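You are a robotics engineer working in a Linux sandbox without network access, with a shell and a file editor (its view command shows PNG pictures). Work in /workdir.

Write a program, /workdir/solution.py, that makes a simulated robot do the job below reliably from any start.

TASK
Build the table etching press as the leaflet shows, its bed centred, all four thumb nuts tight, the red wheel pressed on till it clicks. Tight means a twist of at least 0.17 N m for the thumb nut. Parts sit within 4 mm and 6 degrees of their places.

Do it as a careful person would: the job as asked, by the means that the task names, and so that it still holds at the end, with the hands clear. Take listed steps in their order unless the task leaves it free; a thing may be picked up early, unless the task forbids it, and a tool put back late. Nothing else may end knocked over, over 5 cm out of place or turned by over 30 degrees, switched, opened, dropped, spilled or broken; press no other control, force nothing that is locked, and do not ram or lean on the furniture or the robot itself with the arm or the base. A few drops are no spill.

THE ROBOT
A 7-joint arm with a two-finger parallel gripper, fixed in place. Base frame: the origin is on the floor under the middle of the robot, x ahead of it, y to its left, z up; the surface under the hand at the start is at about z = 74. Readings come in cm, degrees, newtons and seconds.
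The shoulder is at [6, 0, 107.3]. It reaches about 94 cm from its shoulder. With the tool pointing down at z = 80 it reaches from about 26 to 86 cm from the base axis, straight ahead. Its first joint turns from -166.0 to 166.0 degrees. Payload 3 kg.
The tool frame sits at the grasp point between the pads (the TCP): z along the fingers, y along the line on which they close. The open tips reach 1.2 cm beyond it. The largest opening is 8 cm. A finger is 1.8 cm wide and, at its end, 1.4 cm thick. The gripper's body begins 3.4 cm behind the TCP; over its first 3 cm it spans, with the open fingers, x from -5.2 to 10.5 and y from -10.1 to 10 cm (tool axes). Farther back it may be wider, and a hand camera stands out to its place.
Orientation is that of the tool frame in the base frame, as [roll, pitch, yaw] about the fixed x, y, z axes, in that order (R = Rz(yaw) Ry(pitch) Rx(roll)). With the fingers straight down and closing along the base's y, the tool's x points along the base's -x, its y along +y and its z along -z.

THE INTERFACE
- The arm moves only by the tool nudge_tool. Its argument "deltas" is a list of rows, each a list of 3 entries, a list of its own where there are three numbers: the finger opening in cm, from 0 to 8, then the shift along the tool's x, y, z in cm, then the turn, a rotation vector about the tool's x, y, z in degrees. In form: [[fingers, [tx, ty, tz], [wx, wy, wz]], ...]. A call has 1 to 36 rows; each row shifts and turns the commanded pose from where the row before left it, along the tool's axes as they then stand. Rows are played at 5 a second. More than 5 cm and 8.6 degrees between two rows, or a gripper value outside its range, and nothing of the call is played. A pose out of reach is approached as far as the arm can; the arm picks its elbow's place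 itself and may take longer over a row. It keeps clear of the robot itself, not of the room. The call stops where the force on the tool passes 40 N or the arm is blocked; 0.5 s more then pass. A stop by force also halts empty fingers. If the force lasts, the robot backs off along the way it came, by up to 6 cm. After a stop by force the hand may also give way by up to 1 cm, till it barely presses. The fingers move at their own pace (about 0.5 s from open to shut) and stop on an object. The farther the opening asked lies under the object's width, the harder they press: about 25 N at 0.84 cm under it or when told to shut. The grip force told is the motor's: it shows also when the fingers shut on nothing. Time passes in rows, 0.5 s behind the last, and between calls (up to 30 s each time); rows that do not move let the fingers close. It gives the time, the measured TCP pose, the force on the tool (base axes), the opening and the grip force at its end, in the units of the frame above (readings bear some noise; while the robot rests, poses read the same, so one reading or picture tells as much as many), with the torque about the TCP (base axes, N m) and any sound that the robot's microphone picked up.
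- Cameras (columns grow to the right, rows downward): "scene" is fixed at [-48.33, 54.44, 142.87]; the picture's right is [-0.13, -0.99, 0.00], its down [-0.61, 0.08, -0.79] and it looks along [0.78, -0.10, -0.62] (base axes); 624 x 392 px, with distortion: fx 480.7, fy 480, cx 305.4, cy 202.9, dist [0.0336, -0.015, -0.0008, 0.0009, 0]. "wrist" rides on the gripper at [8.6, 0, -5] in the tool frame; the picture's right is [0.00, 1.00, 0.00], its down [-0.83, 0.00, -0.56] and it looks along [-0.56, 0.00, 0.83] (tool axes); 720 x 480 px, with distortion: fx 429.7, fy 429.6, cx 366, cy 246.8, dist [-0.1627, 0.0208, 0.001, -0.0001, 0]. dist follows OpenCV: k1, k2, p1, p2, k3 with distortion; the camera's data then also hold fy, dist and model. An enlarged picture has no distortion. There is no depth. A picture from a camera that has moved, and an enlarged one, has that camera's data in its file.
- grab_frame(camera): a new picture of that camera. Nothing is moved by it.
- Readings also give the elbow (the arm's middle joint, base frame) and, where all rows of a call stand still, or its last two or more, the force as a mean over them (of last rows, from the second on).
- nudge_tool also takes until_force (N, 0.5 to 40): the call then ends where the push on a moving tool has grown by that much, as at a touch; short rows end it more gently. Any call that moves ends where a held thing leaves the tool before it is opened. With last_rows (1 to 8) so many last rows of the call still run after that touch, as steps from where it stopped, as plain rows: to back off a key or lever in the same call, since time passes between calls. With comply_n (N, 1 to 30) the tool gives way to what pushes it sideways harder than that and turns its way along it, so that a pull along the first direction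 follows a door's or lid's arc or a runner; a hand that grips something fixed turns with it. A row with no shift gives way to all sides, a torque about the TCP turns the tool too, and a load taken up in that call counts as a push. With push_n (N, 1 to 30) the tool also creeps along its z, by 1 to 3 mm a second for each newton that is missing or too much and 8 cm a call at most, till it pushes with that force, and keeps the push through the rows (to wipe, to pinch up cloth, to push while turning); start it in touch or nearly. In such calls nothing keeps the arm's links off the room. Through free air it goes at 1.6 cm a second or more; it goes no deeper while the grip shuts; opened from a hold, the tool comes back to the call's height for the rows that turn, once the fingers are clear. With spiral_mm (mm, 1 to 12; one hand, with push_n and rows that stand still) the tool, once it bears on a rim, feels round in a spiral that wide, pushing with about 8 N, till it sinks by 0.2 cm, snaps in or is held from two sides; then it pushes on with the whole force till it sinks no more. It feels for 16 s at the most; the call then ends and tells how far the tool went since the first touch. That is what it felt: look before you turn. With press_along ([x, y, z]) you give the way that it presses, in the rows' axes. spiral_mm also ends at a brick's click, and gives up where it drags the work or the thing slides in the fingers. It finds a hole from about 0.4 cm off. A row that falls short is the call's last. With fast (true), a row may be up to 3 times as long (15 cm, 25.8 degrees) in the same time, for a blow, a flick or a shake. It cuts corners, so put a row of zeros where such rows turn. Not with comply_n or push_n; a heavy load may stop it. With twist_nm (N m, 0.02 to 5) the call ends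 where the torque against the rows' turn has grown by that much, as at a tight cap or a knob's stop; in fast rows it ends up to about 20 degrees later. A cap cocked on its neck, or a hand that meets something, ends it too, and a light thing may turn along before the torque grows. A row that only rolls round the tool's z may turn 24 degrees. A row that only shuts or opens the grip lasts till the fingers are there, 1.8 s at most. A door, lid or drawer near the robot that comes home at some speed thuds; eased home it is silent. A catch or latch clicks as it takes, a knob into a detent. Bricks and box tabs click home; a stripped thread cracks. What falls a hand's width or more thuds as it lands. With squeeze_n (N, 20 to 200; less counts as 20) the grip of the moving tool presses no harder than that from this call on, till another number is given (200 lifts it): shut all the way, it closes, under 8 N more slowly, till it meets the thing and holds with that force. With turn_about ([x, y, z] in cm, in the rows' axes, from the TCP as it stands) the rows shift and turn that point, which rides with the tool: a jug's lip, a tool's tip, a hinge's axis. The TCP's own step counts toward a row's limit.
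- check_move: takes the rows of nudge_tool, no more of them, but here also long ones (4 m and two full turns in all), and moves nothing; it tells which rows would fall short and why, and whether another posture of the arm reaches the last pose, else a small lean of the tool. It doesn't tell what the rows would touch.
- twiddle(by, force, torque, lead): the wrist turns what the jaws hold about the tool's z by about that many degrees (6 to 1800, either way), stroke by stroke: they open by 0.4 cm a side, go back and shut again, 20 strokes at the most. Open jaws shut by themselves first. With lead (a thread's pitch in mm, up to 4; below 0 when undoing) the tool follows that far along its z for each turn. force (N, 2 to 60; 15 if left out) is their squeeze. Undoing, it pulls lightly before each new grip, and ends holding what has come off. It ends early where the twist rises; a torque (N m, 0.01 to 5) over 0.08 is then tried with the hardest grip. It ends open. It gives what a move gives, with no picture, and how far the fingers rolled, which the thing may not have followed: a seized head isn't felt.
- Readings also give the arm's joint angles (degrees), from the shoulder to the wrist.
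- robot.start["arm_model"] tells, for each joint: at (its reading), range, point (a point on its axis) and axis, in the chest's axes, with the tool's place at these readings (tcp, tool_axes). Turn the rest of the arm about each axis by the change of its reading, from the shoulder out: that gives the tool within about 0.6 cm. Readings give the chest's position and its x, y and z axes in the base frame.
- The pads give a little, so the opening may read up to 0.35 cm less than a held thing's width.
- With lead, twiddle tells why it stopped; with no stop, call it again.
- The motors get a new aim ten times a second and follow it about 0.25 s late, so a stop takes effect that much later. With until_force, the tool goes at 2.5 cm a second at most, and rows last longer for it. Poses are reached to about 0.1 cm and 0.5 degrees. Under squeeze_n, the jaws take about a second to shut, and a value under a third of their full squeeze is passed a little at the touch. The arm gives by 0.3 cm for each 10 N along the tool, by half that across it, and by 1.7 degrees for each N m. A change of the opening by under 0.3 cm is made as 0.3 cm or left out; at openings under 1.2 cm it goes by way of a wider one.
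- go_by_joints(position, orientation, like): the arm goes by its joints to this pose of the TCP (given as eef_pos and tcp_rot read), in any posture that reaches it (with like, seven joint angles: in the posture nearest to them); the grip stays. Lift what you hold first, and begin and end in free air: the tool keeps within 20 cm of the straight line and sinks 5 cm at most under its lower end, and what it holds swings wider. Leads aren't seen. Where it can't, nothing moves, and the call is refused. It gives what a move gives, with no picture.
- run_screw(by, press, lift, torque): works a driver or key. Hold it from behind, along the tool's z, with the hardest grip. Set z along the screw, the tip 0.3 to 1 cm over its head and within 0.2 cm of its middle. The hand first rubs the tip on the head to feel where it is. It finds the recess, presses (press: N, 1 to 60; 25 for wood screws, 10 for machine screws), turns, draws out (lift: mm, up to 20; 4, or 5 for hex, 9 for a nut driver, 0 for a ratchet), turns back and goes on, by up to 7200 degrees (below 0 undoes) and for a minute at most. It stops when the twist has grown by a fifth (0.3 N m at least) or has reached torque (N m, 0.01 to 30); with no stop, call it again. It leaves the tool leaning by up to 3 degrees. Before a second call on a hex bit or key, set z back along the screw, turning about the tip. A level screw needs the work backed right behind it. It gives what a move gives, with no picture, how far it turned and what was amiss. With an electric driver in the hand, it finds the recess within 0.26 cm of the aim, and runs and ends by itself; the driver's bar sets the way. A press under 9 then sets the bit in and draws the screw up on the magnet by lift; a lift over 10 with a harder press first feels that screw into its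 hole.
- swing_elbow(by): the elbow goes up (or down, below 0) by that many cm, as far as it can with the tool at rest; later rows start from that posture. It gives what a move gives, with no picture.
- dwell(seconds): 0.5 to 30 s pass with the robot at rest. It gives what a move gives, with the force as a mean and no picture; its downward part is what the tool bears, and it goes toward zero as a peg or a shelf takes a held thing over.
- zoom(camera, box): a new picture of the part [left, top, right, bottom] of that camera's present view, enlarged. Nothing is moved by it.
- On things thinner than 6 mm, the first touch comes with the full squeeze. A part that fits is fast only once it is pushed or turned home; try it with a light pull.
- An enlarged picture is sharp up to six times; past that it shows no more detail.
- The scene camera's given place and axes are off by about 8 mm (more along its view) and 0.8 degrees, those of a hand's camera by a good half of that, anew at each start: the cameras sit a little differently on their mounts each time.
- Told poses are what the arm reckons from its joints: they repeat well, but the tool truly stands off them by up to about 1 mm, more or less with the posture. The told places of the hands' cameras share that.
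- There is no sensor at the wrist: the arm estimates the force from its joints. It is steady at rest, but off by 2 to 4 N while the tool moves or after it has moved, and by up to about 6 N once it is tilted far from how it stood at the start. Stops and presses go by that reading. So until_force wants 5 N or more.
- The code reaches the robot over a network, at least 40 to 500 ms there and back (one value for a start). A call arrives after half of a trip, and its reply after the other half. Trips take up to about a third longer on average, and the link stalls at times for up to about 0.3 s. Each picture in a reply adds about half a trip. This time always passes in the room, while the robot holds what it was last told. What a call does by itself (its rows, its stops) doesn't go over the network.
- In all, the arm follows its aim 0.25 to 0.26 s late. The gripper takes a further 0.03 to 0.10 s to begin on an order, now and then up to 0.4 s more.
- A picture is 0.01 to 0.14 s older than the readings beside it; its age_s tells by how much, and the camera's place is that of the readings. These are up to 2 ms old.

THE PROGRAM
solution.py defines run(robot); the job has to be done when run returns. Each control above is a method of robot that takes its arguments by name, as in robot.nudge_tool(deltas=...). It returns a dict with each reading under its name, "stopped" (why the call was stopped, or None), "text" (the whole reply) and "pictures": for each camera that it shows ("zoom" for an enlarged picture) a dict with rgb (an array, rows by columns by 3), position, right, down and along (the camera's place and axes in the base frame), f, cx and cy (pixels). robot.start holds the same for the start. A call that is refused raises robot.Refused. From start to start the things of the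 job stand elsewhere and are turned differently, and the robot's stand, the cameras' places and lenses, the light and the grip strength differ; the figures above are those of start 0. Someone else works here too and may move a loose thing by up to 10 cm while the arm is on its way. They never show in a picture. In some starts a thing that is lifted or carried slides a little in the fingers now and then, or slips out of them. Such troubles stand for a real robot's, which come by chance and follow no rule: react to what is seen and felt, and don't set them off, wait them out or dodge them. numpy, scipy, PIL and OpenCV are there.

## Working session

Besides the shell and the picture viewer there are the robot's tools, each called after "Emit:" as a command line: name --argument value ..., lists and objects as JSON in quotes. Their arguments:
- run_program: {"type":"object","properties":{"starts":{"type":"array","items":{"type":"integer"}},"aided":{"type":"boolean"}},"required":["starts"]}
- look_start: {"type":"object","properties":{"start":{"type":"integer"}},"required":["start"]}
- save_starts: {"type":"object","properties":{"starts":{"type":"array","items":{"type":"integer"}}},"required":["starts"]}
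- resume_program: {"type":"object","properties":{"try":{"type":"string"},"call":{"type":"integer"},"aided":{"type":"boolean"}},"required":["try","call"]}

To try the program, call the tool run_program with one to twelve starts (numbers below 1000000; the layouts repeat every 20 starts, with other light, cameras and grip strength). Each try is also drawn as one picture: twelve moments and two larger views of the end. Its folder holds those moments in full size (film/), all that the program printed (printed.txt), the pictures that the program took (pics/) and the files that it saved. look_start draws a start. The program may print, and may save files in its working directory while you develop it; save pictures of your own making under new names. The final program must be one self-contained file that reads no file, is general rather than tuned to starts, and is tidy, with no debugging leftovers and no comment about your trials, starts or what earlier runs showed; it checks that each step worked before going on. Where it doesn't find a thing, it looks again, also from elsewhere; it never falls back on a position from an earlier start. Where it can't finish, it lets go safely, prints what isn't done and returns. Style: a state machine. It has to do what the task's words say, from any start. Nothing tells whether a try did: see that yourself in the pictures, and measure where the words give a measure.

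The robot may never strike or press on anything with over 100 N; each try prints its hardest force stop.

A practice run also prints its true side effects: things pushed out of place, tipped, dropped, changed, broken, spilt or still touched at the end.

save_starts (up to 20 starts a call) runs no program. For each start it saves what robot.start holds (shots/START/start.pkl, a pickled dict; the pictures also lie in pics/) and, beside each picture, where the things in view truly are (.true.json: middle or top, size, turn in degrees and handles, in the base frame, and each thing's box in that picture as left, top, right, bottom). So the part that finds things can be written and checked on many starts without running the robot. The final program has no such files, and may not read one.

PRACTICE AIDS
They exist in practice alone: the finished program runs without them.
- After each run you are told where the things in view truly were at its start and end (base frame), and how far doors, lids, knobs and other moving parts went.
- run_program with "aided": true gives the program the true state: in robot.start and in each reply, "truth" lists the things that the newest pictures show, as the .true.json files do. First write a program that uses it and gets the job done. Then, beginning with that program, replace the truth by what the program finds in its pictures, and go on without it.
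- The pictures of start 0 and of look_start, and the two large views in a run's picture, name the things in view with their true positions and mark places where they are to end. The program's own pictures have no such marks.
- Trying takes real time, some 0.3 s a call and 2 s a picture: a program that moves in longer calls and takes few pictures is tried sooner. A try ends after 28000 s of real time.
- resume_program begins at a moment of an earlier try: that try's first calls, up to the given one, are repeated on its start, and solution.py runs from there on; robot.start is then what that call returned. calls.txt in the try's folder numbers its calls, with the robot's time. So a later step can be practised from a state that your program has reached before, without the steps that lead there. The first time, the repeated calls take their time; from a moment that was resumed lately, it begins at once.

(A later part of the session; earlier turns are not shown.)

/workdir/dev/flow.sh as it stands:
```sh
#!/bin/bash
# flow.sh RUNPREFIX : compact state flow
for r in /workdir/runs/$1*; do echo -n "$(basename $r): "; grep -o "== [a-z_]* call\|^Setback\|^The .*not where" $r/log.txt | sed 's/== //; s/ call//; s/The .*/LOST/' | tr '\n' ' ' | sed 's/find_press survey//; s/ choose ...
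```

Emit:
run_program --starts '[48,51,52,53,54,56,58]' --aided true

```text
start 48: the program ran to its end; ended at 1182 s after 664 calls; force stops 0; side effects: none; picture: runs/020_start48/film.png
truly, at the start (base frame, cm): bronze lower bearing middle [62.3, 38.6, 75.0], turned 122.0 degrees; nylon upper bearing middle [50.1, 23.2, 76.1], turned 31.0 degrees; black yoke middle [58.5, 29.5, 76.2], turned 0.0 degrees; bronze lower bearing middle [52.1, 37.0, 75.0], turned -119.0 degrees; nylon upper bearing middle [63.5, -9.1, 76.1], turned -139.0 degrees; black yoke middle [58.5, 19.5, 76.2], turned 0.0 degrees; dark drive roller middle [71.5, 23.4, 76.5], turned 180.0 degrees; bright top roller middle [65.0, 24.5, 76.5], turned -179.0 degrees; press bed middle [61.5, -17.5, 77.1], turned -90.0 degrees; thumb nut middle [48.6, -18.6, 75.6], turned 75.0 degrees; thumb nut middle [54.7, -30.1, 74.9], turned 139.0 degrees; thumb nut middle [59.9, -33.3, 74.7], turned -83.0 degrees; thumb nut middle [71.1, -30.6, 74.7], turned 176.0 degrees; red hand wheel middle [51.1, -8.2, 77.5], turned 0.0 degrees; table press frame middle [63.5, 3.0, 80.4], turned -90.0 degrees; table press board middle [61.5, 3.0, 75.0], turned -90.0 degrees
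truly, at the end (base frame, cm): bronze lower bearing middle [63.7, 9.7, 77.7], turned 90.0 degrees; nylon upper bearing middle [63.6, -3.6, 82.5], turned 90.0 degrees; black yoke middle [63.7, -3.6, 84.3], turned -90.0 degrees; bronze lower bearing middle [63.6, -3.6, 77.7], turned -90.0 degrees; nylon upper bearing middle [63.6, 9.6, 82.5], turned 90.0 degrees; black yoke middle [63.6, 9.6, 84.3], turned 90.0 degrees; dark drive roller middle [63.6, 2.1, 78.2], turned 180.0 degrees; bright top roller middle [63.5, 3.0, 82.0], turned 0.0 degrees; press bed middle [63.6, 3.0, 81.0], turned 90.0 degrees; thumb nut middle [61.0, 9.6, 85.4], turned 86.0 degrees; thumb nut middle [61.0, -3.6, 85.4], turned -156.0 degrees; thumb nut middle [66.2, -3.6, 85.4], turned -37.0 degrees; thumb nut middle [66.2, 9.6, 85.4], turned -99.0 degrees; red hand wheel middle [63.6, -6.8, 78.2], turned 0.0 degrees; table press frame middle [63.6, 3.0, 80.4], turned -90.0 degrees; table press board middle [61.6, 3.0, 75.0], turned -90.0 degrees
The nylon bearing is not where it was; looking for it.
Setback: the thumb nut did not go in
Setback: the thumb nut did not go in
Setback: the thumb nut did not go in
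Setback: the thumb nut did not go in
Setback: the thumb nut did not go in
Setback: the thumb nut did not go in
Setback: the thumb nut did not go in
Setback: the thumb nut did not go in
Setback: the thumb nut did not go in
Setback: the thumb nut did not go in
The press is built.
END calls 664 pics 163 t 1181.8 real 2034 cpu 159 MB 201

start 51: the program ran to its end; ended at 1941 s after 1052 calls; force stops 0; side effects: none; picture: runs/020_start51/film.png
truly, at the start (base frame, cm): bronze lower bearing middle [18.0, 65.6, 75.0], turned -11.0 degrees; nylon upper bearing middle [18.9, 40.2, 75.8], turned 150.0 degrees; black yoke middle [20.5, 55.2, 76.2], turned 45.0 degrees; bronze lower bearing middle [13.0, 57.6, 75.0], turned -55.0 degrees; nylon upper bearing middle [24.4, 34.4, 75.7], turned -44.0 degrees; black yoke middle [27.6, 48.1, 76.2], turned 45.0 degrees; dark drive roller middle [34.0, 60.0, 76.5], turned -135.0 degrees; bright top roller middle [28.6, 56.2, 76.5], turned -134.0 degrees; press bed middle [60.7, 26.5, 77.1], turned -55.0 degrees; thumb nut middle [51.9, 7.6, 74.9], turned 46.0 degrees; thumb nut middle [62.1, 11.5, 74.7], turned -121.0 degrees; thumb nut middle [66.1, 18.2, 75.6], turned 114.0 degrees; thumb nut middle [68.5, 10.6, 74.7], turned -22.0 degrees; red hand wheel middle [41.9, 23.3, 77.5], turned 45.0 degrees; table press frame middle [42.8, 40.0, 80.4], turned -45.0 degrees; table press board middle [41.4, 38.5, 75.0], turned -45.0 degrees
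truly, at the end (base frame, cm): bronze lower bearing middle [38.2, 44.7, 77.7], turned -45.0 degrees; nylon upper bearing middle [47.6, 35.4, 82.5], turned -45.0 degrees; black yoke middle [47.6, 35.3, 84.3], turned -45.0 degrees; bronze lower bearing middle [47.6, 35.3, 77.7], turned -45.0 degrees; nylon upper bearing middle [38.2, 44.7, 82.5], turned -45.0 degrees; black yoke middle [38.3, 44.6, 84.3], turned 135.0 degrees; dark drive roller middle [43.5, 39.3, 78.2], turned -135.0 degrees; bright top roller middle [42.9, 40.1, 82.0], turned -135.0 degrees; press bed middle [42.9, 40.0, 81.0], turned 135.0 degrees; thumb nut middle [45.7, 33.5, 85.4], turned -45.0 degrees; thumb nut middle [49.4, 37.1, 85.4], turned -54.0 degrees; thumb nut middle [40.1, 46.5, 85.4], turned 104.0 degrees; thumb nut middle [36.4, 42.8, 85.4], turned -16.0 degrees; red hand wheel middle [49.8, 33.1, 78.2], turned 45.0 degrees; table press frame middle [42.9, 40.0, 80.4], turned -45.0 degrees; table press board middle [41.5, 38.6, 75.0], turned -45.0 degrees
Setback: DEV DROP nylon bearing
The nylon bearing is not where it was; looking for it.
Setback: a move was stopped: the held thing left the tool; the commanded pose is now the measured one
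The thumb nut is not where it was; looking for it.
Setback: DEV DROP thumb nut
The thumb nut is not where it was; looking for it.
Setback: DEV DROP wheel
The wheel is not where it was; looking for it.
Setback: DEV DROP wheel
The wheel is not where it was; looking for it.
The wheel is not where it was; looking for it.
The press is built.
END calls 1052 pics 221 t 1940.7 real 2942 cpu 258 MB 205

start 52: the program ran to its end; ended at 1131 s after 586 calls; force stops 0; side effects: none; picture: runs/020_start52/film.png
truly, at the start (base frame, cm): bronze lower bearing middle [9.7, 71.8, 75.0], turned 53.0 degrees; nylon upper bearing middle [19.5, 51.5, 75.2], turned 131.0 degrees; black yoke middle [20.5, 69.3, 76.2], turned 45.0 degrees; bronze lower bearing middle [18.4, 62.2, 75.9], turned -45.0 degrees; nylon upper bearing middle [25.8, 54.8, 76.1], turned -45.0 degrees; black yoke middle [27.6, 62.2, 76.2], turned 45.0 degrees; dark drive roller middle [34.0, 74.2, 76.5], turned -135.0 degrees; bright top roller middle [28.6, 70.4, 76.5], turned -134.0 degrees; press bed middle [55.9, 38.2, 77.1], turned -45.0 degrees; thumb nut middle [70.0, 34.6, 74.9], turned 72.0 degrees; thumb nut middle [59.3, 29.3, 75.6], turned -45.0 degrees; thumb nut middle [62.6, 32.4, 75.6], turned 102.0 degrees; thumb nut middle [45.3, 27.8, 75.2], turned -49.0 degrees; red hand wheel middle [41.9, 37.4, 77.5], turned 45.0 degrees
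truly, at the end (base frame, cm): bronze lower bearing middle [38.1, 58.9, 77.7], turned -45.0 degrees; nylon upper bearing middle [38.1, 58.8, 82.5], turned 135.0 degrees; black yoke middle [47.5, 49.5, 84.3], turned -45.0 degrees; bronze lower bearing middle [47.5, 49.5, 77.7], turned -45.0 degrees; nylon upper bearing middle [47.4, 49.5, 82.5], turned 135.0 degrees; black yoke middle [38.2, 58.9, 84.3], turned 135.0 degrees; dark drive roller middle [43.5, 53.6, 78.2], turned -135.0 degrees; bright top roller middle [42.8, 54.1, 82.0], turned 45.0 degrees; press bed middle [42.9, 54.2, 81.0], turned 135.0 degrees; thumb nut middle [36.3, 57.0, 85.4], turned 138.0 degrees; thumb nut middle [49.3, 51.3, 85.4], turned -44.0 degrees; thumb nut middle [40.0, 60.6, 85.4], turned 94.0 degrees; thumb nut middle [45.6, 47.6, 85.4], turned -45.0 degrees; red hand wheel middle [49.8, 47.3, 78.2], turned 45.0 degrees; table press frame middle [42.8, 54.1, 80.4], turned -45.0 degrees; table press board middle [41.4, 52.7, 75.0], turned -45.0 degrees
The bronze bearing is not where it was; looking for it.
Setback: DEV DROP nylon bearing
The nylon bearing is not where it was; looking for it.
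The press is built.
END calls 586 pics 133 t 1131.1 real 1934 cpu 134 MB 201

start 53: the program ran to its end; ended at 1155 s after 573 calls; force stops 0; side effects: none; picture: runs/020_start53/film.png
truly, at the start (base frame, cm): bronze lower bearing middle [8.9, 68.2, 75.0], turned 108.0 degrees; nylon upper bearing middle [12.7, 49.6, 76.1], turned 73.0 degrees; black yoke middle [13.4, 62.2, 76.2], turned 45.0 degrees; bronze lower bearing middle [11.3, 55.2, 75.9], turned -45.0 degrees; nylon upper bearing middle [22.9, 36.2, 75.8], turned 162.0 degrees; black yoke middle [20.5, 55.2, 76.2], turned 45.0 degrees; dark drive roller middle [26.9, 67.1, 76.5], turned -135.0 degrees; bright top roller middle [21.6, 63.3, 76.5], turned -134.0 degrees; press bed middle [55.7, 37.0, 76.9], turned 148.0 degrees; thumb nut middle [36.1, 25.4, 75.6], turned -152.0 degrees; thumb nut middle [54.6, 14.6, 74.7], turned 84.0 degrees; thumb nut middle [56.3, 19.5, 74.7], turned 71.0 degrees; thumb nut middle [39.8, 21.6, 75.6], turned -52.0 degrees; red hand wheel middle [34.8, 30.3, 77.5], turned 45.0 degrees; table press frame middle [35.7, 47.0, 80.4], turned -45.0 degrees; table press board middle [34.3, 45.6, 75.0], turned -45.0 degrees
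truly, at the end (base frame, cm): bronze lower bearing middle [40.4, 42.4, 77.7], turned -45.0 degrees; nylon upper bearing middle [31.2, 52.0, 84.4], turned -46.0 degrees; black yoke middle [13.4, 62.2, 76.2], turned 45.0 degrees; bronze lower bearing middle [31.0, 51.8, 77.7], turned -45.0 degrees; nylon upper bearing middle [20.0, 46.4, 76.1], turned -45.0 degrees; black yoke middle [20.5, 55.2, 76.2], turned 45.0 degrees; dark drive roller middle [36.5, 46.4, 78.2], turned -135.0 degrees; bright top roller middle [35.5, 47.0, 82.3], turned 38.0 degrees; press bed middle [36.5, 47.4, 81.3], turned -41.0 degrees; thumb nut middle [36.1, 25.4, 75.6], turned -152.0 degrees; thumb nut middle [54.6, 14.6, 74.7], turned 84.0 degrees; thumb nut middle [56.3, 19.5, 74.7], turned 71.0 degrees; thumb nut middle [39.8, 21.6, 75.6], turned -52.0 degrees; red hand wheel middle [34.9, 30.3, 77.5], turned 45.0 degrees; table press frame middle [35.7, 47.0, 80.4], turned -45.0 degrees; table press board middle [34.3, 45.6, 75.0], turned -45.0 degrees
Setback: DEV DROP bed
The bed is not where it was; looking for it.
Setback: DEV DROP bed
The bed is not where it was; looking for it.
Setback: DEV DROP bed
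The bed is not where it was; looking for it.
Setback: DEV DROP nylon bearing
The nylon bearing is not where it was; looking for it.
Setback: DEV DROP nylon bearing
The nylon bearing is not where it was; looking for it.
The nylon bearing is not where it was; looking for it.
Not fitted: nylon bearing, yoke, yoke, thumb nut, thumb nut, thumb nut, thumb nut, wheel
END calls 573 pics 179 t 1154.5 real 1316 cpu 288 MB 201

start 54: the program ran to its end; ended at 1227 s after 707 calls; force stops 0; side effects: none; picture: runs/020_start54/film.png
truly, at the start (base frame, cm): bronze lower bearing middle [16.6, 60.7, 75.9], turned 41.0 degrees; nylon upper bearing middle [15.1, 51.3, 75.8], turned 9.0 degrees; black yoke middle [20.5, 62.2, 76.2], turned 45.0 degrees; bronze lower bearing middle [13.4, 69.0, 75.0], turned 137.0 degrees; nylon upper bearing middle [28.7, 38.2, 75.8], turned 76.0 degrees; black yoke middle [27.6, 55.2, 76.2], turned 45.0 degrees; dark drive roller middle [34.0, 67.1, 76.5], turned -135.0 degrees; bright top roller middle [28.6, 63.3, 76.5], turned -134.0 degrees; press bed middle [52.6, 29.1, 77.1], turned -45.0 degrees; thumb nut middle [61.7, 42.2, 75.6], turned -170.0 degrees; thumb nut middle [61.5, 18.2, 74.7], turned -3.0 degrees; thumb nut middle [63.8, 23.8, 75.6], turned -78.0 degrees; thumb nut middle [69.9, 30.4, 75.6], turned 123.0 degrees; red hand wheel middle [41.9, 30.3, 77.5], turned 45.0 degrees
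truly, at the end (base frame, cm): bronze lower bearing middle [47.5, 42.4, 77.7], turned -45.0 degrees; nylon upper bearing middle [47.5, 42.4, 82.5], turned -45.0 degrees; black yoke middle [47.5, 42.5, 84.3], turned -45.0 degrees; bronze lower bearing middle [38.2, 51.8, 77.7], turned 135.0 degrees; nylon upper bearing middle [38.2, 51.7, 82.5], turned 135.0 degrees; black yoke middle [38.2, 51.8, 84.3], turned 135.0 degrees; dark drive roller middle [43.5, 46.5, 78.2], turned -135.0 degrees; bright top roller middle [42.9, 47.1, 82.0], turned -135.0 degrees; press bed middle [42.9, 47.1, 81.0], turned 135.0 degrees; thumb nut middle [49.3, 44.2, 85.4], turned 160.0 degrees; thumb nut middle [45.7, 40.5, 85.4], turned 100.0 degrees; thumb nut middle [36.3, 49.9, 85.4], turned -58.0 degrees; thumb nut middle [40.0, 53.6, 85.4], turned 110.0 degrees; red hand wheel middle [49.8, 40.1, 78.2], turned 45.0 degrees; table press frame middle [42.8, 47.0, 80.4], turned -45.0 degrees; table press board middle [41.4, 45.6, 75.0], turned -45.0 degrees
Setback: DEV DROP bronze bearing
The bronze bearing is not where it was; looking for it.
Setback: DEV DROP yoke
The yoke is not where it was; looking for it.
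Setback: DEV DROP thumb nut
The thumb nut is not where it was; looking for it.
The press is built.
END calls 707 pics 155 t 1226.9 real 2173 cpu 154 MB 201

start 56: the program ran to its end; ended at 1260 s after 757 calls; force stops 0; side effects: none; picture: runs/020_start56/film.png
truly, at the start (base frame, cm): bronze lower bearing middle [23.5, 58.2, 75.9], turned 76.0 degrees; nylon upper bearing middle [19.4, 53.8, 75.8], turned -84.0 degrees; black yoke middle [27.6, 62.2, 76.2], turned 45.0 degrees; bronze lower bearing middle [16.9, 65.1, 75.0], turned -104.0 degrees; nylon upper bearing middle [35.7, 35.7, 75.0], turned -99.0 degrees; black yoke middle [34.6, 55.2, 76.2], turned 45.0 degrees; dark drive roller middle [41.1, 67.1, 76.5], turned -135.0 degrees; bright top roller middle [35.7, 63.3, 76.5], turned -134.0 degrees; press bed middle [62.9, 31.1, 77.1], turned -45.0 degrees; thumb nut middle [62.4, 11.7, 74.7], turned -72.0 degrees; thumb nut middle [73.6, 19.5, 74.7], turned 13.0 degrees; thumb nut middle [70.8, 26.7, 75.6], turned -45.0 degrees; thumb nut middle [52.5, 18.3, 74.7], turned 62.0 degrees; red hand wheel middle [49.0, 30.3, 77.5], turned 45.0 degrees
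truly, at the end (base frame, cm): bronze lower bearing middle [45.3, 51.8, 77.7], turned 135.0 degrees; nylon upper bearing middle [54.6, 42.4, 82.5], turned 135.0 degrees; black yoke middle [54.7, 42.3, 84.3], turned -45.0 degrees; bronze lower bearing middle [54.6, 42.4, 77.7], turned 135.0 degrees; nylon upper bearing middle [45.3, 51.8, 82.5], turned -45.0 degrees; black yoke middle [45.4, 51.8, 84.3], turned 135.0 degrees; dark drive roller middle [50.6, 46.4, 78.2], turned -135.0 degrees; bright top roller middle [50.0, 47.1, 82.0], turned -135.0 degrees; press bed middle [50.0, 47.0, 81.0], turned 135.0 degrees; thumb nut middle [52.7, 40.5, 85.4], turned -24.0 degrees; thumb nut middle [47.2, 53.5, 85.4], turned 2.0 degrees; thumb nut middle [56.4, 44.2, 85.4], turned -31.0 degrees; thumb nut middle [43.5, 49.9, 85.4], turned 42.0 degrees; red hand wheel middle [56.9, 40.1, 78.2], turned 45.0 degrees; table press frame middle [50.0, 47.0, 80.4], turned -45.0 degrees; table press board middle [48.5, 45.6, 75.0], turned -45.0 degrees
The nylon bearing is not where it was; looking for it.
Setback: DEV DROP nylon bearing
The nylon bearing is not where it was; looking for it.
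Setback: DEV DROP yoke
The yoke is not where it was; looking for it.
Setback: DEV DROP yoke
The yoke is not where it was; looking for it.
Setback: DEV DROP thumb nut
The thumb nut is not where it was; looking for it.
Setback: DEV DROP wheel
The wheel is not where it was; looking for it.
The press is built.
END calls 757 pics 169 t 1260.0 real 2019 cpu 157 MB 200

start 58: the program ran to its end; ended at 1487 s after 885 calls; force stops 1, the hardest at 40 N; side effects: none; picture: runs/020_start58/film.png
truly, at the start (base frame, cm): bronze lower bearing middle [21.6, 59.0, 75.9], turned -45.0 degrees; nylon upper bearing middle [14.4, 60.9, 75.0], turned -25.0 degrees; black yoke middle [27.6, 62.2, 76.2], turned 45.0 degrees; bronze lower bearing middle [27.4, 56.4, 75.9], turned 0.0 degrees; nylon upper bearing middle [32.9, 47.7, 76.1], turned -45.0 degrees; black yoke middle [34.6, 55.2, 76.2], turned 45.0 degrees; dark drive roller middle [41.1, 67.1, 76.5], turned -135.0 degrees; bright top roller middle [35.7, 63.3, 76.5], turned -134.0 degrees; press bed middle [62.6, 37.7, 76.9], turned -44.0 degrees; thumb nut middle [67.4, 11.5, 74.7], turned 67.0 degrees; thumb nut middle [69.6, 17.4, 74.7], turned 26.0 degrees; thumb nut middle [65.0, 23.0, 75.6], turned 88.0 degrees; thumb nut middle [76.2, 17.5, 74.7], turned 62.0 degrees; red hand wheel middle [49.0, 30.3, 77.5], turned 45.0 degrees
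truly, at the end (base frame, cm): bronze lower bearing middle [45.3, 51.9, 77.7], turned -45.0 degrees; nylon upper bearing middle [54.7, 42.4, 82.5], turned -45.0 degrees; black yoke middle [54.7, 42.5, 84.3], turned -45.0 degrees; bronze lower bearing middle [54.7, 42.5, 77.7], turned -45.0 degrees; nylon upper bearing middle [45.3, 51.8, 82.5], turned 135.0 degrees; black yoke middle [45.4, 51.9, 84.3], turned 135.0 degrees; dark drive roller middle [50.6, 46.5, 78.2], turned -135.0 degrees; bright top roller middle [50.0, 47.2, 82.0], turned -135.0 degrees; press bed middle [50.0, 47.1, 81.0], turned -45.0 degrees; thumb nut middle [43.5, 50.0, 85.4], turned 99.0 degrees; thumb nut middle [56.5, 44.3, 85.4], turned 98.0 degrees; thumb nut middle [47.2, 53.6, 85.4], turned 113.0 degrees; thumb nut middle [52.8, 40.6, 85.4], turned 97.0 degrees; red hand wheel middle [57.0, 40.3, 78.2], turned 45.0 degrees; table press frame middle [50.0, 47.1, 80.4], turned -45.0 degrees; table press board middle [48.5, 45.7, 75.0], turned -45.0 degrees
Setback: the thumb nut did not go in
Setback: the thumb nut did not go in
Setback: the thumb nut did not go in
Setback: the thumb nut did not go in
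Setback: DEV DROP thumb nut
The thumb nut is not where it was; looking for it.
Setback: the thumb nut did not go in
Setback: the thumb nut did not go in
Setback: the thumb nut did not go in
Setback: the thumb nut did not go in
Setback: the thumb nut did not go in
The press is built.
END calls 885 pics 213 t 1486.7 real 2437 cpu 187 MB 201
```

```bash
cd /workdir; dev/flow.sh 020 | sed 's/\( ap ! locate\)\{3,\}/ (ap ! locate)*/g'
```

```text
020_start48: | OK| ap grip locate LOST survey| OK| OK| clear_way| OK| OK| ap grip carry ! LOST survey| ap grip carry ! LOST survey| OK ph| OK| OK| OK| A T rc| A ! ci ! ci ! ci ! ci ! ci T rc| A ! ci ! ci ! ci ! ci ! ci T rc| A T rc| A press_wheel rc| finish 
020_start51: | OK| ap grip carry set_down locate ap grip carry ! LOST survey| ap grip carry set_down locate ap grip ! LOST survey| ap grip carry ! LOST survey| ap grip carry ! LOST survey| ap grip carry ! LOST survey| ap grip carry ! LOST survey| OK| OK| clear_way| OK| OK| OK| ap grip carry ! LOST survey| ap grip carry set_down locate ap grip carry set_down locate OK ph| OK| OK| A T T T rc| A T rc| A T rc| ap grip carry ! LOST survey| ap grip carry set_down ! LOST survey| ap ap grip carry set_down locate ap grip carry set_down locate A T rc| ap grip carry ! LOST survey| ap grip carry ! LOST survey| ap grip carry set_down locate LOST survey| ap ap ap grip carry carry set_down locate ap ap grip carry set_down locate ap grip carry carry set_down locate ap A press_wheel rc| finish 
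020_start52: | ap grip locate LOST survey| OK| OK| OK| clear_way| OK| OK| ap grip carry ! LOST survey| OK ph| OK ph| OK| OK| A T rc| A T rc| A T rc| ap grip carry set_down locate A T rc| A press_wheel rc| finish 
020_start53: | OK| ap grip carry set_down locate OK| ap grip carry ! LOST survey| OK| clear_way| ap grip carry ! LOST survey| ap grip carry ! LOST survey| ap grip carry ! LOST survey| ap grip carry ! LOST survey| OK| OK OK| OK| ap grip carry ! LOST survey| ap grip carry set_down ! LOST survey| ap grip locate LOST survey| survey| survey| survey| survey| survey| survey| survey give_up finish 
020_start54: | ap grip carry ! LOST survey| OK| ap grip carry set_down locate OK| OK| clear_way survey| clear_way survey| clear_way| OK| OK| OK| OK| ap grip carry ! LOST survey| OK| OK| A T T rc| ap grip carry ! LOST survey| A T rc| A T rc| A T T rc| A press_wheel rc| finish 
020_start56: | OK| OK| ap grip carry ! LOST survey| OK| clear_way| OK| OK| ap grip carry ! LOST survey| ap grip carry set_down locate OK| ap grip carry set_down ! LOST survey| ap grip carry set_down locate ap grip carry set_down locate OK ph| OK| ap grip carry ! LOST survey| ap grip carry ! LOST survey| OK| A T rc| A T rc| ap grip carry ! LOST survey| A T rc| ap grip carry set_down locate A T rc| ap grip carry ! LOST survey| A press_wheel rc| finish 
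020_start58: | OK| ap grip locate LOST survey| OK| ap grip carry ! LOST survey| OK| clear_way| OK| OK| ap grip carry ! LOST survey| ap grip carry ! LOST survey| OK ph| ap grip carry set_down ! LOST survey| ap grip carry set_down ! LOST survey| ap grip carry set_down locate OK ph| OK| OK| A T rc| ap grip carry ! LOST survey| ap grip carry ! LOST survey| ap grip carry ! LOST survey| A T rc| A ! ci ! ci ! ci ! ci ! ci ! ci ! ci ! ci ! ci ! ci ! ci T rc| ap grip carry ! LOST survey| A ! ci ! ci ! ci ! ci ! ci T rc| A press_wheel rc| finish 
```

```bash
cd /workdir; ls; wc -l src/*; ls runs | tail -20
```

```text
dev
my
pics
runs
shots
solution.py
src
src_019
start0
  169 src/10_geom.py
   58 src/15_parts.py
  151 src/20_view.py
  164 src/25_search.py
  239 src/30_arm.py
  162 src/40_kinds.py
  182 src/50_bench.py
  220 src/60_plans.py
  428 src/70_job.py
 1773 total
018_start22
018_start24
018_start25
018_start26
018_start29
018_start30
018_start38
019_start41
019_start42
019_start45
019_start46
019_start49
019_start50
020_start48
020_start51
020_start52
020_start53
020_start54
020_start56
020_start58
```

```bash
cd /workdir; cat src/70_job*
```

```text
# ---------------------------------------------------------------------------
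# The job, as a state machine: each state is a method that gives the next one
# ---------------------------------------------------------------------------

BENCH_HEIGHT = 74.0
SWEEPS = [([(x, -3) for x in (-32, 0, 32)], 90),
          ([(x, -9) for x in (-46, -16, 16, 46)], 60),
          ([(x, 4) for x in (-30, 0, 30)], 125)]
SIDESTEPS = [0 * X, 0 * X, 0.1 * X, -0.1 * X, 0.1 * Y, -0.1 * Y]
STATES_PER_STEP = 70
THREAD_PITCH = 0.1
STROKE_TWIST = 0.36
TIGHT = 0.27
MOST_STROKES = 16


class Job:
    def __init__(self, robot):
        self.robot = robot
        self.arm = Arm(robot)
        self.bench = Bench(self.arm)
        self.planner = Planner(self.bench)
        self.steps = [(kind, seat) for kind in KINDS for seat in kind.seats]
        self.calibrated = self.way_clear = False
        self.part = self.pick = self.held = self.plan = self.lost_at = None
        self.states = self.sweeps = self.misfits = self.strokes = 0

    def hold(self, held):
        """Note the part's pose in the tool's axes, or None where the fingers are empty."""
        self.held = held
        self.arm.load = np.zeros((0, 3)) if held is None else apply(held, self.part.kind.solid.corners)

    @property
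    def seat(self):
        """Where the part in hand goes; None where it is only being moved aside."""
        kind, seat = self.steps[0]
        return seat if self.part.kind is kind else None

    # Finding things

    def find_press(self):
        """Find the frame, take its axes for all that follows, and calibrate the wrist camera on it."""
        arm, bench = self.arm, self.bench
        arm.move_origin(inverse(arm.origin))
        scene = View(self.robot.grab_frame(camera="scene")["pictures"]["scene"])
        arm.move_origin(spot_frame(scene, BENCH_HEIGHT)[1])
        bench.face((0, 0, 4), 34, 90, 15)
        turns = [spin(Z * yaw) for yaw in range(-15, 16, 2)]
        arm.move_origin(search(arm.picture(), FRAME, green, turns, np.zeros(3), 8, 0.3)[0][1])
        views, marks = [], []
        for bearing, slant, distance in ((90, 8, 24), (160, 34, 23), (90, 48, 28), (20, 34, 23)):
            bench.face((0, 0, 6), distance, bearing, slant)
            views.append(arm.picture(around((0, 0, 6), 9.5)))
        for opening in (8, 1.5):
            arm.set_fingers(opening)
            view = arm.picture(apply(arm.pose, box((-1.5, 1.5), (-opening / 2 - 2, opening / 2 + 2), (-1.5, 2))))
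            marks += pad_marks(view, arm.pose, arm.opening)
        frame, mount_error, score = calibrate(views, marks, np.eye(4))
        if score < 0.3:
            raise Trouble("the frame was not made out")
        arm.move_origin(frame)
        arm.mount_error, self.calibrated = mount_error, True
        return self.survey

    def survey(self):
        """Look for missing parts: first where one was lost, then over the whole bench from changing sides."""
        if self.lost_at is not None:
            stations, bearing, self.lost_at = [self.lost_at], 90, None
        elif self.sweeps < 2 * len(SWEEPS):
            stations, bearing = SWEEPS[self.sweeps % len(SWEEPS)]
            self.sweeps += 1
        else:
            return self.give_up
        self.bench.survey(stations, bearing, thorough=bool(self.bench.parts))
        return self.choose

    def choose(self):
        """Take up the leaflet's next step."""
        if not self.steps:
            return self.finish
        if self.steps[0][0] is PRESS_BED and not self.way_clear:
            return self.clear_way
        loose = [part for part in self.bench.parts if part.kind is self.steps[0][0] and not part.seat]
        if not loose:
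            return self.survey
        self.part = min(loose, key=lambda part: angle_between(part.pose[:3, 2], Z))
        if self.part.kind.sideways:
            self.bench.sight_frame()
        return self.approach

    def clear_way(self):
        """Before the bed goes in, move aside any part that it would hem in."""
        if any(map(self.bench.missing, KINDS)) and self.sweeps < 2:
            return self.survey
        self.part = next(filter(self.planner.gets_cramped, list(self.bench.parts)), None)
        if self.part and self.states < STATES_PER_STEP / 2:
            return self.approach
        self.way_clear = True
        self.states = self.sweeps = 0
        return self.choose

    def locate(self):
        """Take a fresh look at a part that may have shifted."""
        if not self.bench.confirm(self.part):
            return self.lose_part()
        return self.approach if self.seat else self.choose

    def lose_part(self):
        print(f"The {self.part.kind.name} is not where it was; looking for it.")
        self.lost_at = self.part.place[:2] if self.held is None else (self.arm.pose @ self.held)[:2, 3]
        self.bench.parts.remove(self.part)
        self.hold(None)
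        self.part = None
        return self.survey

    # Taking a part

    def approach(self):
        """Plan a grip, go in front of it and make sure of how the part lies."""
        part, planner = self.part, self.planner
        self.pick = pick = planner.pick(part, self.seat)
        if pick is None:
            return self.shove
        self.arm.set_fingers(pick.opening)
        self.arm.travel(pick.tool @ pose(-RUN_UP * Z))
        part.views = part.views[-2:] + [self.bench.picture_of(part)]
        found = identify(part.views, part.kind, part.place, [part.pose])
        if found is None:
            planner.failed.append(pick.tool)
            return self.locate
        as_planned = self.follow(found) and planner.has_room(part, pick.tool, pick.opening, pick.margin - 0.1)
        return self.grip if as_planned else self.approach

    def shove(self):
        """Push a part that the fingers cannot get round into the open."""
        way = self.planner.shove(self.part)
        if way is None:
            raise Trouble(f"there is no room to take the {self.part.kind.name}")
        self.arm.set_fingers(0)
        self.arm.travel(pose(3 * Z) @ way[0])
        self.arm.feel_along(way)
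        self.part.pose = pose(0.8 * (self.arm.pose - way[0])[:3, 3] * (1, 1, 0)) @ self.part.pose
        self.back_off()
        return self.locate

    def follow(self, found):
        """Take a new pose for the part and shift the grip with it; gives whether the change was slight."""
        part, pick = self.part, self.pick
        before, part.pose = part.pose, part.kind.nearest(found, part.pose)
        pick.tool = pose(((part.pose - before) @ inverse(pick.held))[:3, 3]) @ pick.tool
        swing_out = np.linalg.norm(part.kind.solid.corners @ (part.pose - before)[:3, :3].T, axis=1).max()
        return gap(before, found)[0] < 1 and part.kind.angle(found, before) < 8 and swing_out < 0.5

    def grip(self):
        arm, part, pick = self.arm, self.part, self.pick
        self.planner.failed.append(pick.tool)
        touched = arm.move(pick.tool, 1.0, until_force=10)
        if gap(arm.pose, pick.tool)[0] > 0.4:
            self.back_off()
            raise Trouble("the fingers met something")
        if self.bench.hidden_share(part, arm.pose) < 0.6 and not self.lies_ready():
            self.back_off()
            return self.locate
        if not touched and gap(arm.aim, pick.tool)[0] > 0.12:
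            arm.move_freely(pick.tool, 0.3)
        held = inverse(arm.pose) @ part.pose
        held = pose(PAD_MIDDLE * Z) @ swing(held[:3, :3] @ pick.held[1, :3], Y) @ pose(-PAD_MIDDLE * Z) @ held
        held[1, 3] = pick.held[1, 3]
        self.hold(held)
        arm.set_fingers(0)
        if not self.holds():
            self.let_go(pick.opening)
            raise Trouble(f"the fingers missed the {part.kind.name}")
        self.planner.failed.pop()
        if part.kind.proud and self.seat and self.is_home(part.pose, part.kind.proud, leeway=0.2):
            return self.fastening()
        arm.move_freely(pose(4 * Z) @ arm.aim, 1.0)
        return self.carry

    def lies_ready(self):
        """Whether the part still lies as planned, now that it is between the fingers."""
        part = self.part
        part.views = part.views[-2:] + [self.bench.picture_of(part)]
        found = fit_pose(part.views, part.kind.solid, part.pose, narrowing(0.2))[0]
        return likeness(part.views[-1], part.kind.solid, found) > 0.7 * ALIKE and self.follow(found)

    def holds(self):
        return self.held is not None and abs(self.arm.opening - self.pick.width + 0.12) < 0.37

    def measure_held(self):
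        """See how the part sits in the fingers."""
        arm, part, solid = self.arm, self.part, self.part.kind.solid
        if not self.holds():
            raise Trouble(f"the {part.kind.name} has slipped")
        part.pose = arm.pose @ self.held
        views = [self.bench.picture_of(part)]

        def fitted(slide, turn):
            guess = arm.pose @ pose(slide) @ spin(Y * turn) @ self.held
            return fit_pose(views, solid, guess, narrowing(0.2, 0.03), ((0.5, 0.2, 0.5), (5, 20, 5)), arm.pose[:3, :3])[0]

        found = fitted(0 * X, 0)
        if likeness(views[0], solid, found) < 0.5:
            slides = itertools.product((0 * X, 0.5 * X, -0.5 * X, 0.5 * Z, -0.5 * Z), (0, 12, -12, 28, -28))
            found = max(itertools.starmap(fitted, slides), key=lambda T: evidence(views, solid, T))
        if likeness(views[0], solid, found) > 0.7 * ALIKE:
            part.pose = part.kind.settled(found)
            self.hold(inverse(arm.pose) @ part.pose)

    def bring(self, tool):
        """Take the held part to a pose of the tool: low where the way is short and free, else over the press."""
        arm, above = self.arm, pose(3 * Z) @ tool
        far = gap(arm.aim, tool)[0] > 3
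        if far and not arm.adrift and self.planner.is_free(self.part, self.held, self.pick.width, arm.aim, above):
            arm.move_freely(above, 1.5)
            arm.move_freely(tool, 1.5)
        else:
            arm.travel(tool)

    def back_off(self):
        self.arm.move(self.arm.aim @ pose(-4 * Z), 1.0)

    def let_go(self, opening):
        self.arm.set_fingers(opening)
        self.part.pose = self.arm.pose @ self.held
        self.hold(None)
        self.back_off()

    def set_down(self):
        """Put the part down, as upright as the grip allows, to take it anew."""
        self.measure_held()
        tool = self.planner.resting(self.part, self.held, self.pick.width)
        if tool is None:
            raise Trouble(f"there is no room to put the {self.part.kind.name} down")
        self.bring(pose(1.5 * Z) @ tool)
        self.arm.move(pose(-0.1 * Z) @ tool, 0.25, until_force=10)
        self.let_go(self.pick.width + RELEASE)
        self.part.set_downs += 1
        return self.locate

    # Fitting a part

    def carry(self):
        """Bring the part before its seat, and measure it and the frame there."""
        arm, part = self.arm, self.part
        plan = self.seat and self.planner.fit(part, self.seat, self.held, self.pick.width)
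        if plan is None:
            return self.set_down
        self.bring(plan.tool_at(part.kind.hover))
        self.measure_held()
        if not part.kind.sideways:
            self.bench.track_frame()
        self.plan = self.planner.fit(part, self.seat, self.held, self.pick.width, facing=arm.pose[:3, 0])
        lined_up = self.plan and np.less(gap(self.plan.tool_at(part.kind.hover), arm.pose), (1.0, 10)).all()
        return self.insert if lined_up else self.carry

    def off_seat(self, T):
        """How far a pose of the part is from its seat, along the frame's axes, and by what angle."""
        seated = self.bench.frame @ pose(self.seat)
        return apply(inverse(seated), T[:3, 3]), self.part.kind.angle(T, seated)

    def is_home(self, T, short=0.0, most_angle=10, leeway=0.0):
        """Whether a pose of the part is on its way in, no more than `short` from its seat."""
        offset, angle = self.off_seat(T)
        entry = self.part.kind.entry
        offset -= entry * np.clip(offset @ entry, 0, short)
        return (np.abs(offset) - leeway < self.part.kind.play).all() and angle < most_angle

    def insert(self):
        arm, plan, kind = self.arm, self.plan, self.part.kind
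        sidestep = SIDESTEPS[self.misfits % len(SIDESTEPS)]
        plan.tool = pose((self.bench.frame @ swing(Z, kind.entry))[:3, :3] @ sidestep) @ plan.tool
        arm.move_freely(plan.tool_at(kind.hover - 0.2), 1.0)
        arm.heard = ""
        arm.feel_along([*map(plan.tool_for, kind.way_in), plan.tool_at(plan.short or kind.proud - 0.35)])
        self.measure_held()
        if not self.is_home(self.part.pose, max(plan.short, kind.proud) + 0.05, leeway=0.25 * (kind.slide > 1)):
            self.misfits += 1
            arm.move_freely(plan.tool_at(kind.hover), 0.8)
            raise Trouble(f"the {kind.name} did not go in")
        return self.fastening()

    def fastening(self):
        self.strokes = 0
        return {THUMB_NUTS: self.tighten, RED_WHEEL: self.press_wheel}.get(self.part.kind, self.release)

    def wind_back(self):
        """Open the fingers and wind the wrist back, squarely over the nut; gives the room to turn."""
        arm = self.arm
        low, high = arm.kinematics.limits[6] + (14, -14)
        stud = apply(self.bench.frame, self.seat)
        self.part.pose = pose(stud + Z * max(self.part.place[2] - stud[2], 0))
        upright = pose(self.part.place + 0.8 * Z) @ spin(Z * (bearing_of(arm.pose[:3, 1]) - 90)) @ FINGERS_DOWN
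        arm.asked_opening = self.pick.width + 0.9
        arm.play(arm.still_rows(3) + arm.rows_to(upright, 1) + arm.roll_rows(low - arm.joints[6]))
        return high - arm.joints[6]

    def take_nut(self):
        self.arm.set_fingers(0)
        self.hold(inverse(self.arm.pose) @ self.part.pose)
        if not self.holds():
            raise Trouble("the thumb nut has come off its stud")

    def tighten(self):
        """Run the nut down stroke by stroke till it resists or should be down."""
        arm = self.arm
        while self.strokes < MOST_STROKES:
            self.strokes += 1
            stroke = self.wind_back()
            self.take_nut()
            lead, left = THREAD_PITCH * stroke / 360, self.off_seat(self.part.pose)[0] @ Z
            rows = arm.rows_to(arm.aim @ pose(lead * Z), 1) + arm.roll_rows(stroke, 23.9 if left > 0.15 else 12)
            if arm.play(rows, twist_nm=STROKE_TWIST) or left < 0.01:
                return self.try_nut
            self.part.pose = pose(-lead * Z) @ self.part.pose
        self.misfits += 1
        arm.move(pose(2 * Z) @ arm.aim, 0.2, until_force=10)
        raise Trouble("the thumb nut does not come tight")

    def try_nut(self):
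        """Turn on in small steps. A tight nut resists the wrist and, as it stays, its corners force the jaws apart."""
        arm = self.arm
        self.wind_back()
        unloaded = arm.twist
        self.take_nut()
        openings, twists = [arm.opening], []
        while len(twists) < 8 or (len(twists) < 28 and np.ptp(openings[-9:]) > 0.025):
            arm.play(arm.roll_rows(4) + arm.still_rows(1))
            openings.append(arm.opening)
            twists.append(unloaded - arm.twist)
            if openings[-1] - min(openings[-3:]) > 0.035 and max(twists[-2:]) > TIGHT:
                return self.release
        return self.tighten

    def press_wheel(self):
        """Push the wheel on in small steps till it clicks."""
        arm, outward = self.arm, self.bench.frame[:3, 0]
        for _ in range(14):
            if re.search("snap|click", arm.heard):
                return self.release
            arm.move(pose(-0.08 * outward) @ arm.aim)
        self.misfits += 1
        arm.move(pose(self.part.kind.hover * outward) @ arm.aim, 0.3)
        raise Trouble("the wheel did not click")

    def release(self):
        self.let_go(self.pick.width + RELEASE)
        return self.check

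    def check(self):
        """See whether the part sits in its seat; where it seems not to, look from another side as well."""
        part, solid = self.part, self.part.kind.solid
        left = max(self.off_seat(part.pose)[0] @ part.kind.entry, 0)
        part.pose, part.views = part.kind.nearest(self.bench.frame @ pose(self.seat), part.pose), []
        for in_doubt in (False, True):
            part.views.append(self.bench.look_at(part, 4))
            if in_doubt:
                self.bench.track_frame()
            guesses = [pose(apply(self.bench.frame, self.seat + out * part.kind.entry), part.pose[:3, :3])
                       for out in np.arange(0, left + 0.8, 0.4)]
            found = max((fit_pose(part.views, solid, T, narrowing(0.2), (0.3, 10))[0] for T in guesses),
                        key=lambda T: evidence(part.views, solid, T))
            seen = max(likeness(view, solid, found) for view in part.views) > ALIKE
            if seen and self.is_home(found, most_angle=5.5):
                part.seat, part.views = self.steps.pop(0)[1], []
                self.part = None
                self.states = self.sweeps = self.misfits = 0
                return self.choose
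        if not seen:
            return self.lose_part()
        part.pose = part.kind.settled(found)
        self.misfits += 1
        stuck = self.is_home(found, part.kind.hover, 20) and not part.kind.proud
        return self.press_home if stuck and self.misfits % 2 else self.approach

    def press_home(self):
        """Push a part that hangs in its guides down with the shut fingers."""
        tool, depth = self.planner.push(self.part, self.off_seat(self.part.pose)[0] @ Z)
        if tool is not None:
            self.arm.set_fingers(0)
            self.arm.travel(pose(Z) @ tool)
            self.arm.feel_along([pose(-depth * Z) @ tool])
            self.back_off()
        return self.check

    # Setbacks and endings

    def recover(self):
        if not self.calibrated:
            return self.find_press
        if self.part is None:
            return self.choose
        if self.holds():
            if self.part.kind.sideways:
                self.bench.sight_frame()
            return self.carry
        if self.held is None:
            return self.locate
        self.arm.set_fingers(self.pick.opening)
        return self.lose_part()

    def give_up(self):
        if self.holds():
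            self.set_down()
        return self.finish

    def finish(self):
        self.arm.set_fingers(self.arm.opening + 1)
        self.arm.move(pose(8 * Z) @ self.arm.raised(self.arm.aim))
        return None


def run(robot):
    job = Job(robot)
    state = job.find_press
    while state:
        job.states += 1
        try:
            state = state()
        except (Trouble, robot.Refused) as trouble:
            print(f"Setback: {trouble}")
            state = {job.give_up: job.finish, job.finish: None}.get(state, job.recover)
        if job.states == STATES_PER_STEP:
            state = job.give_up
    if job.steps:
        print("Not fitted:", ", ".join(kind.name for kind, _ in job.steps))
    else:
        print("The press is built.")
```

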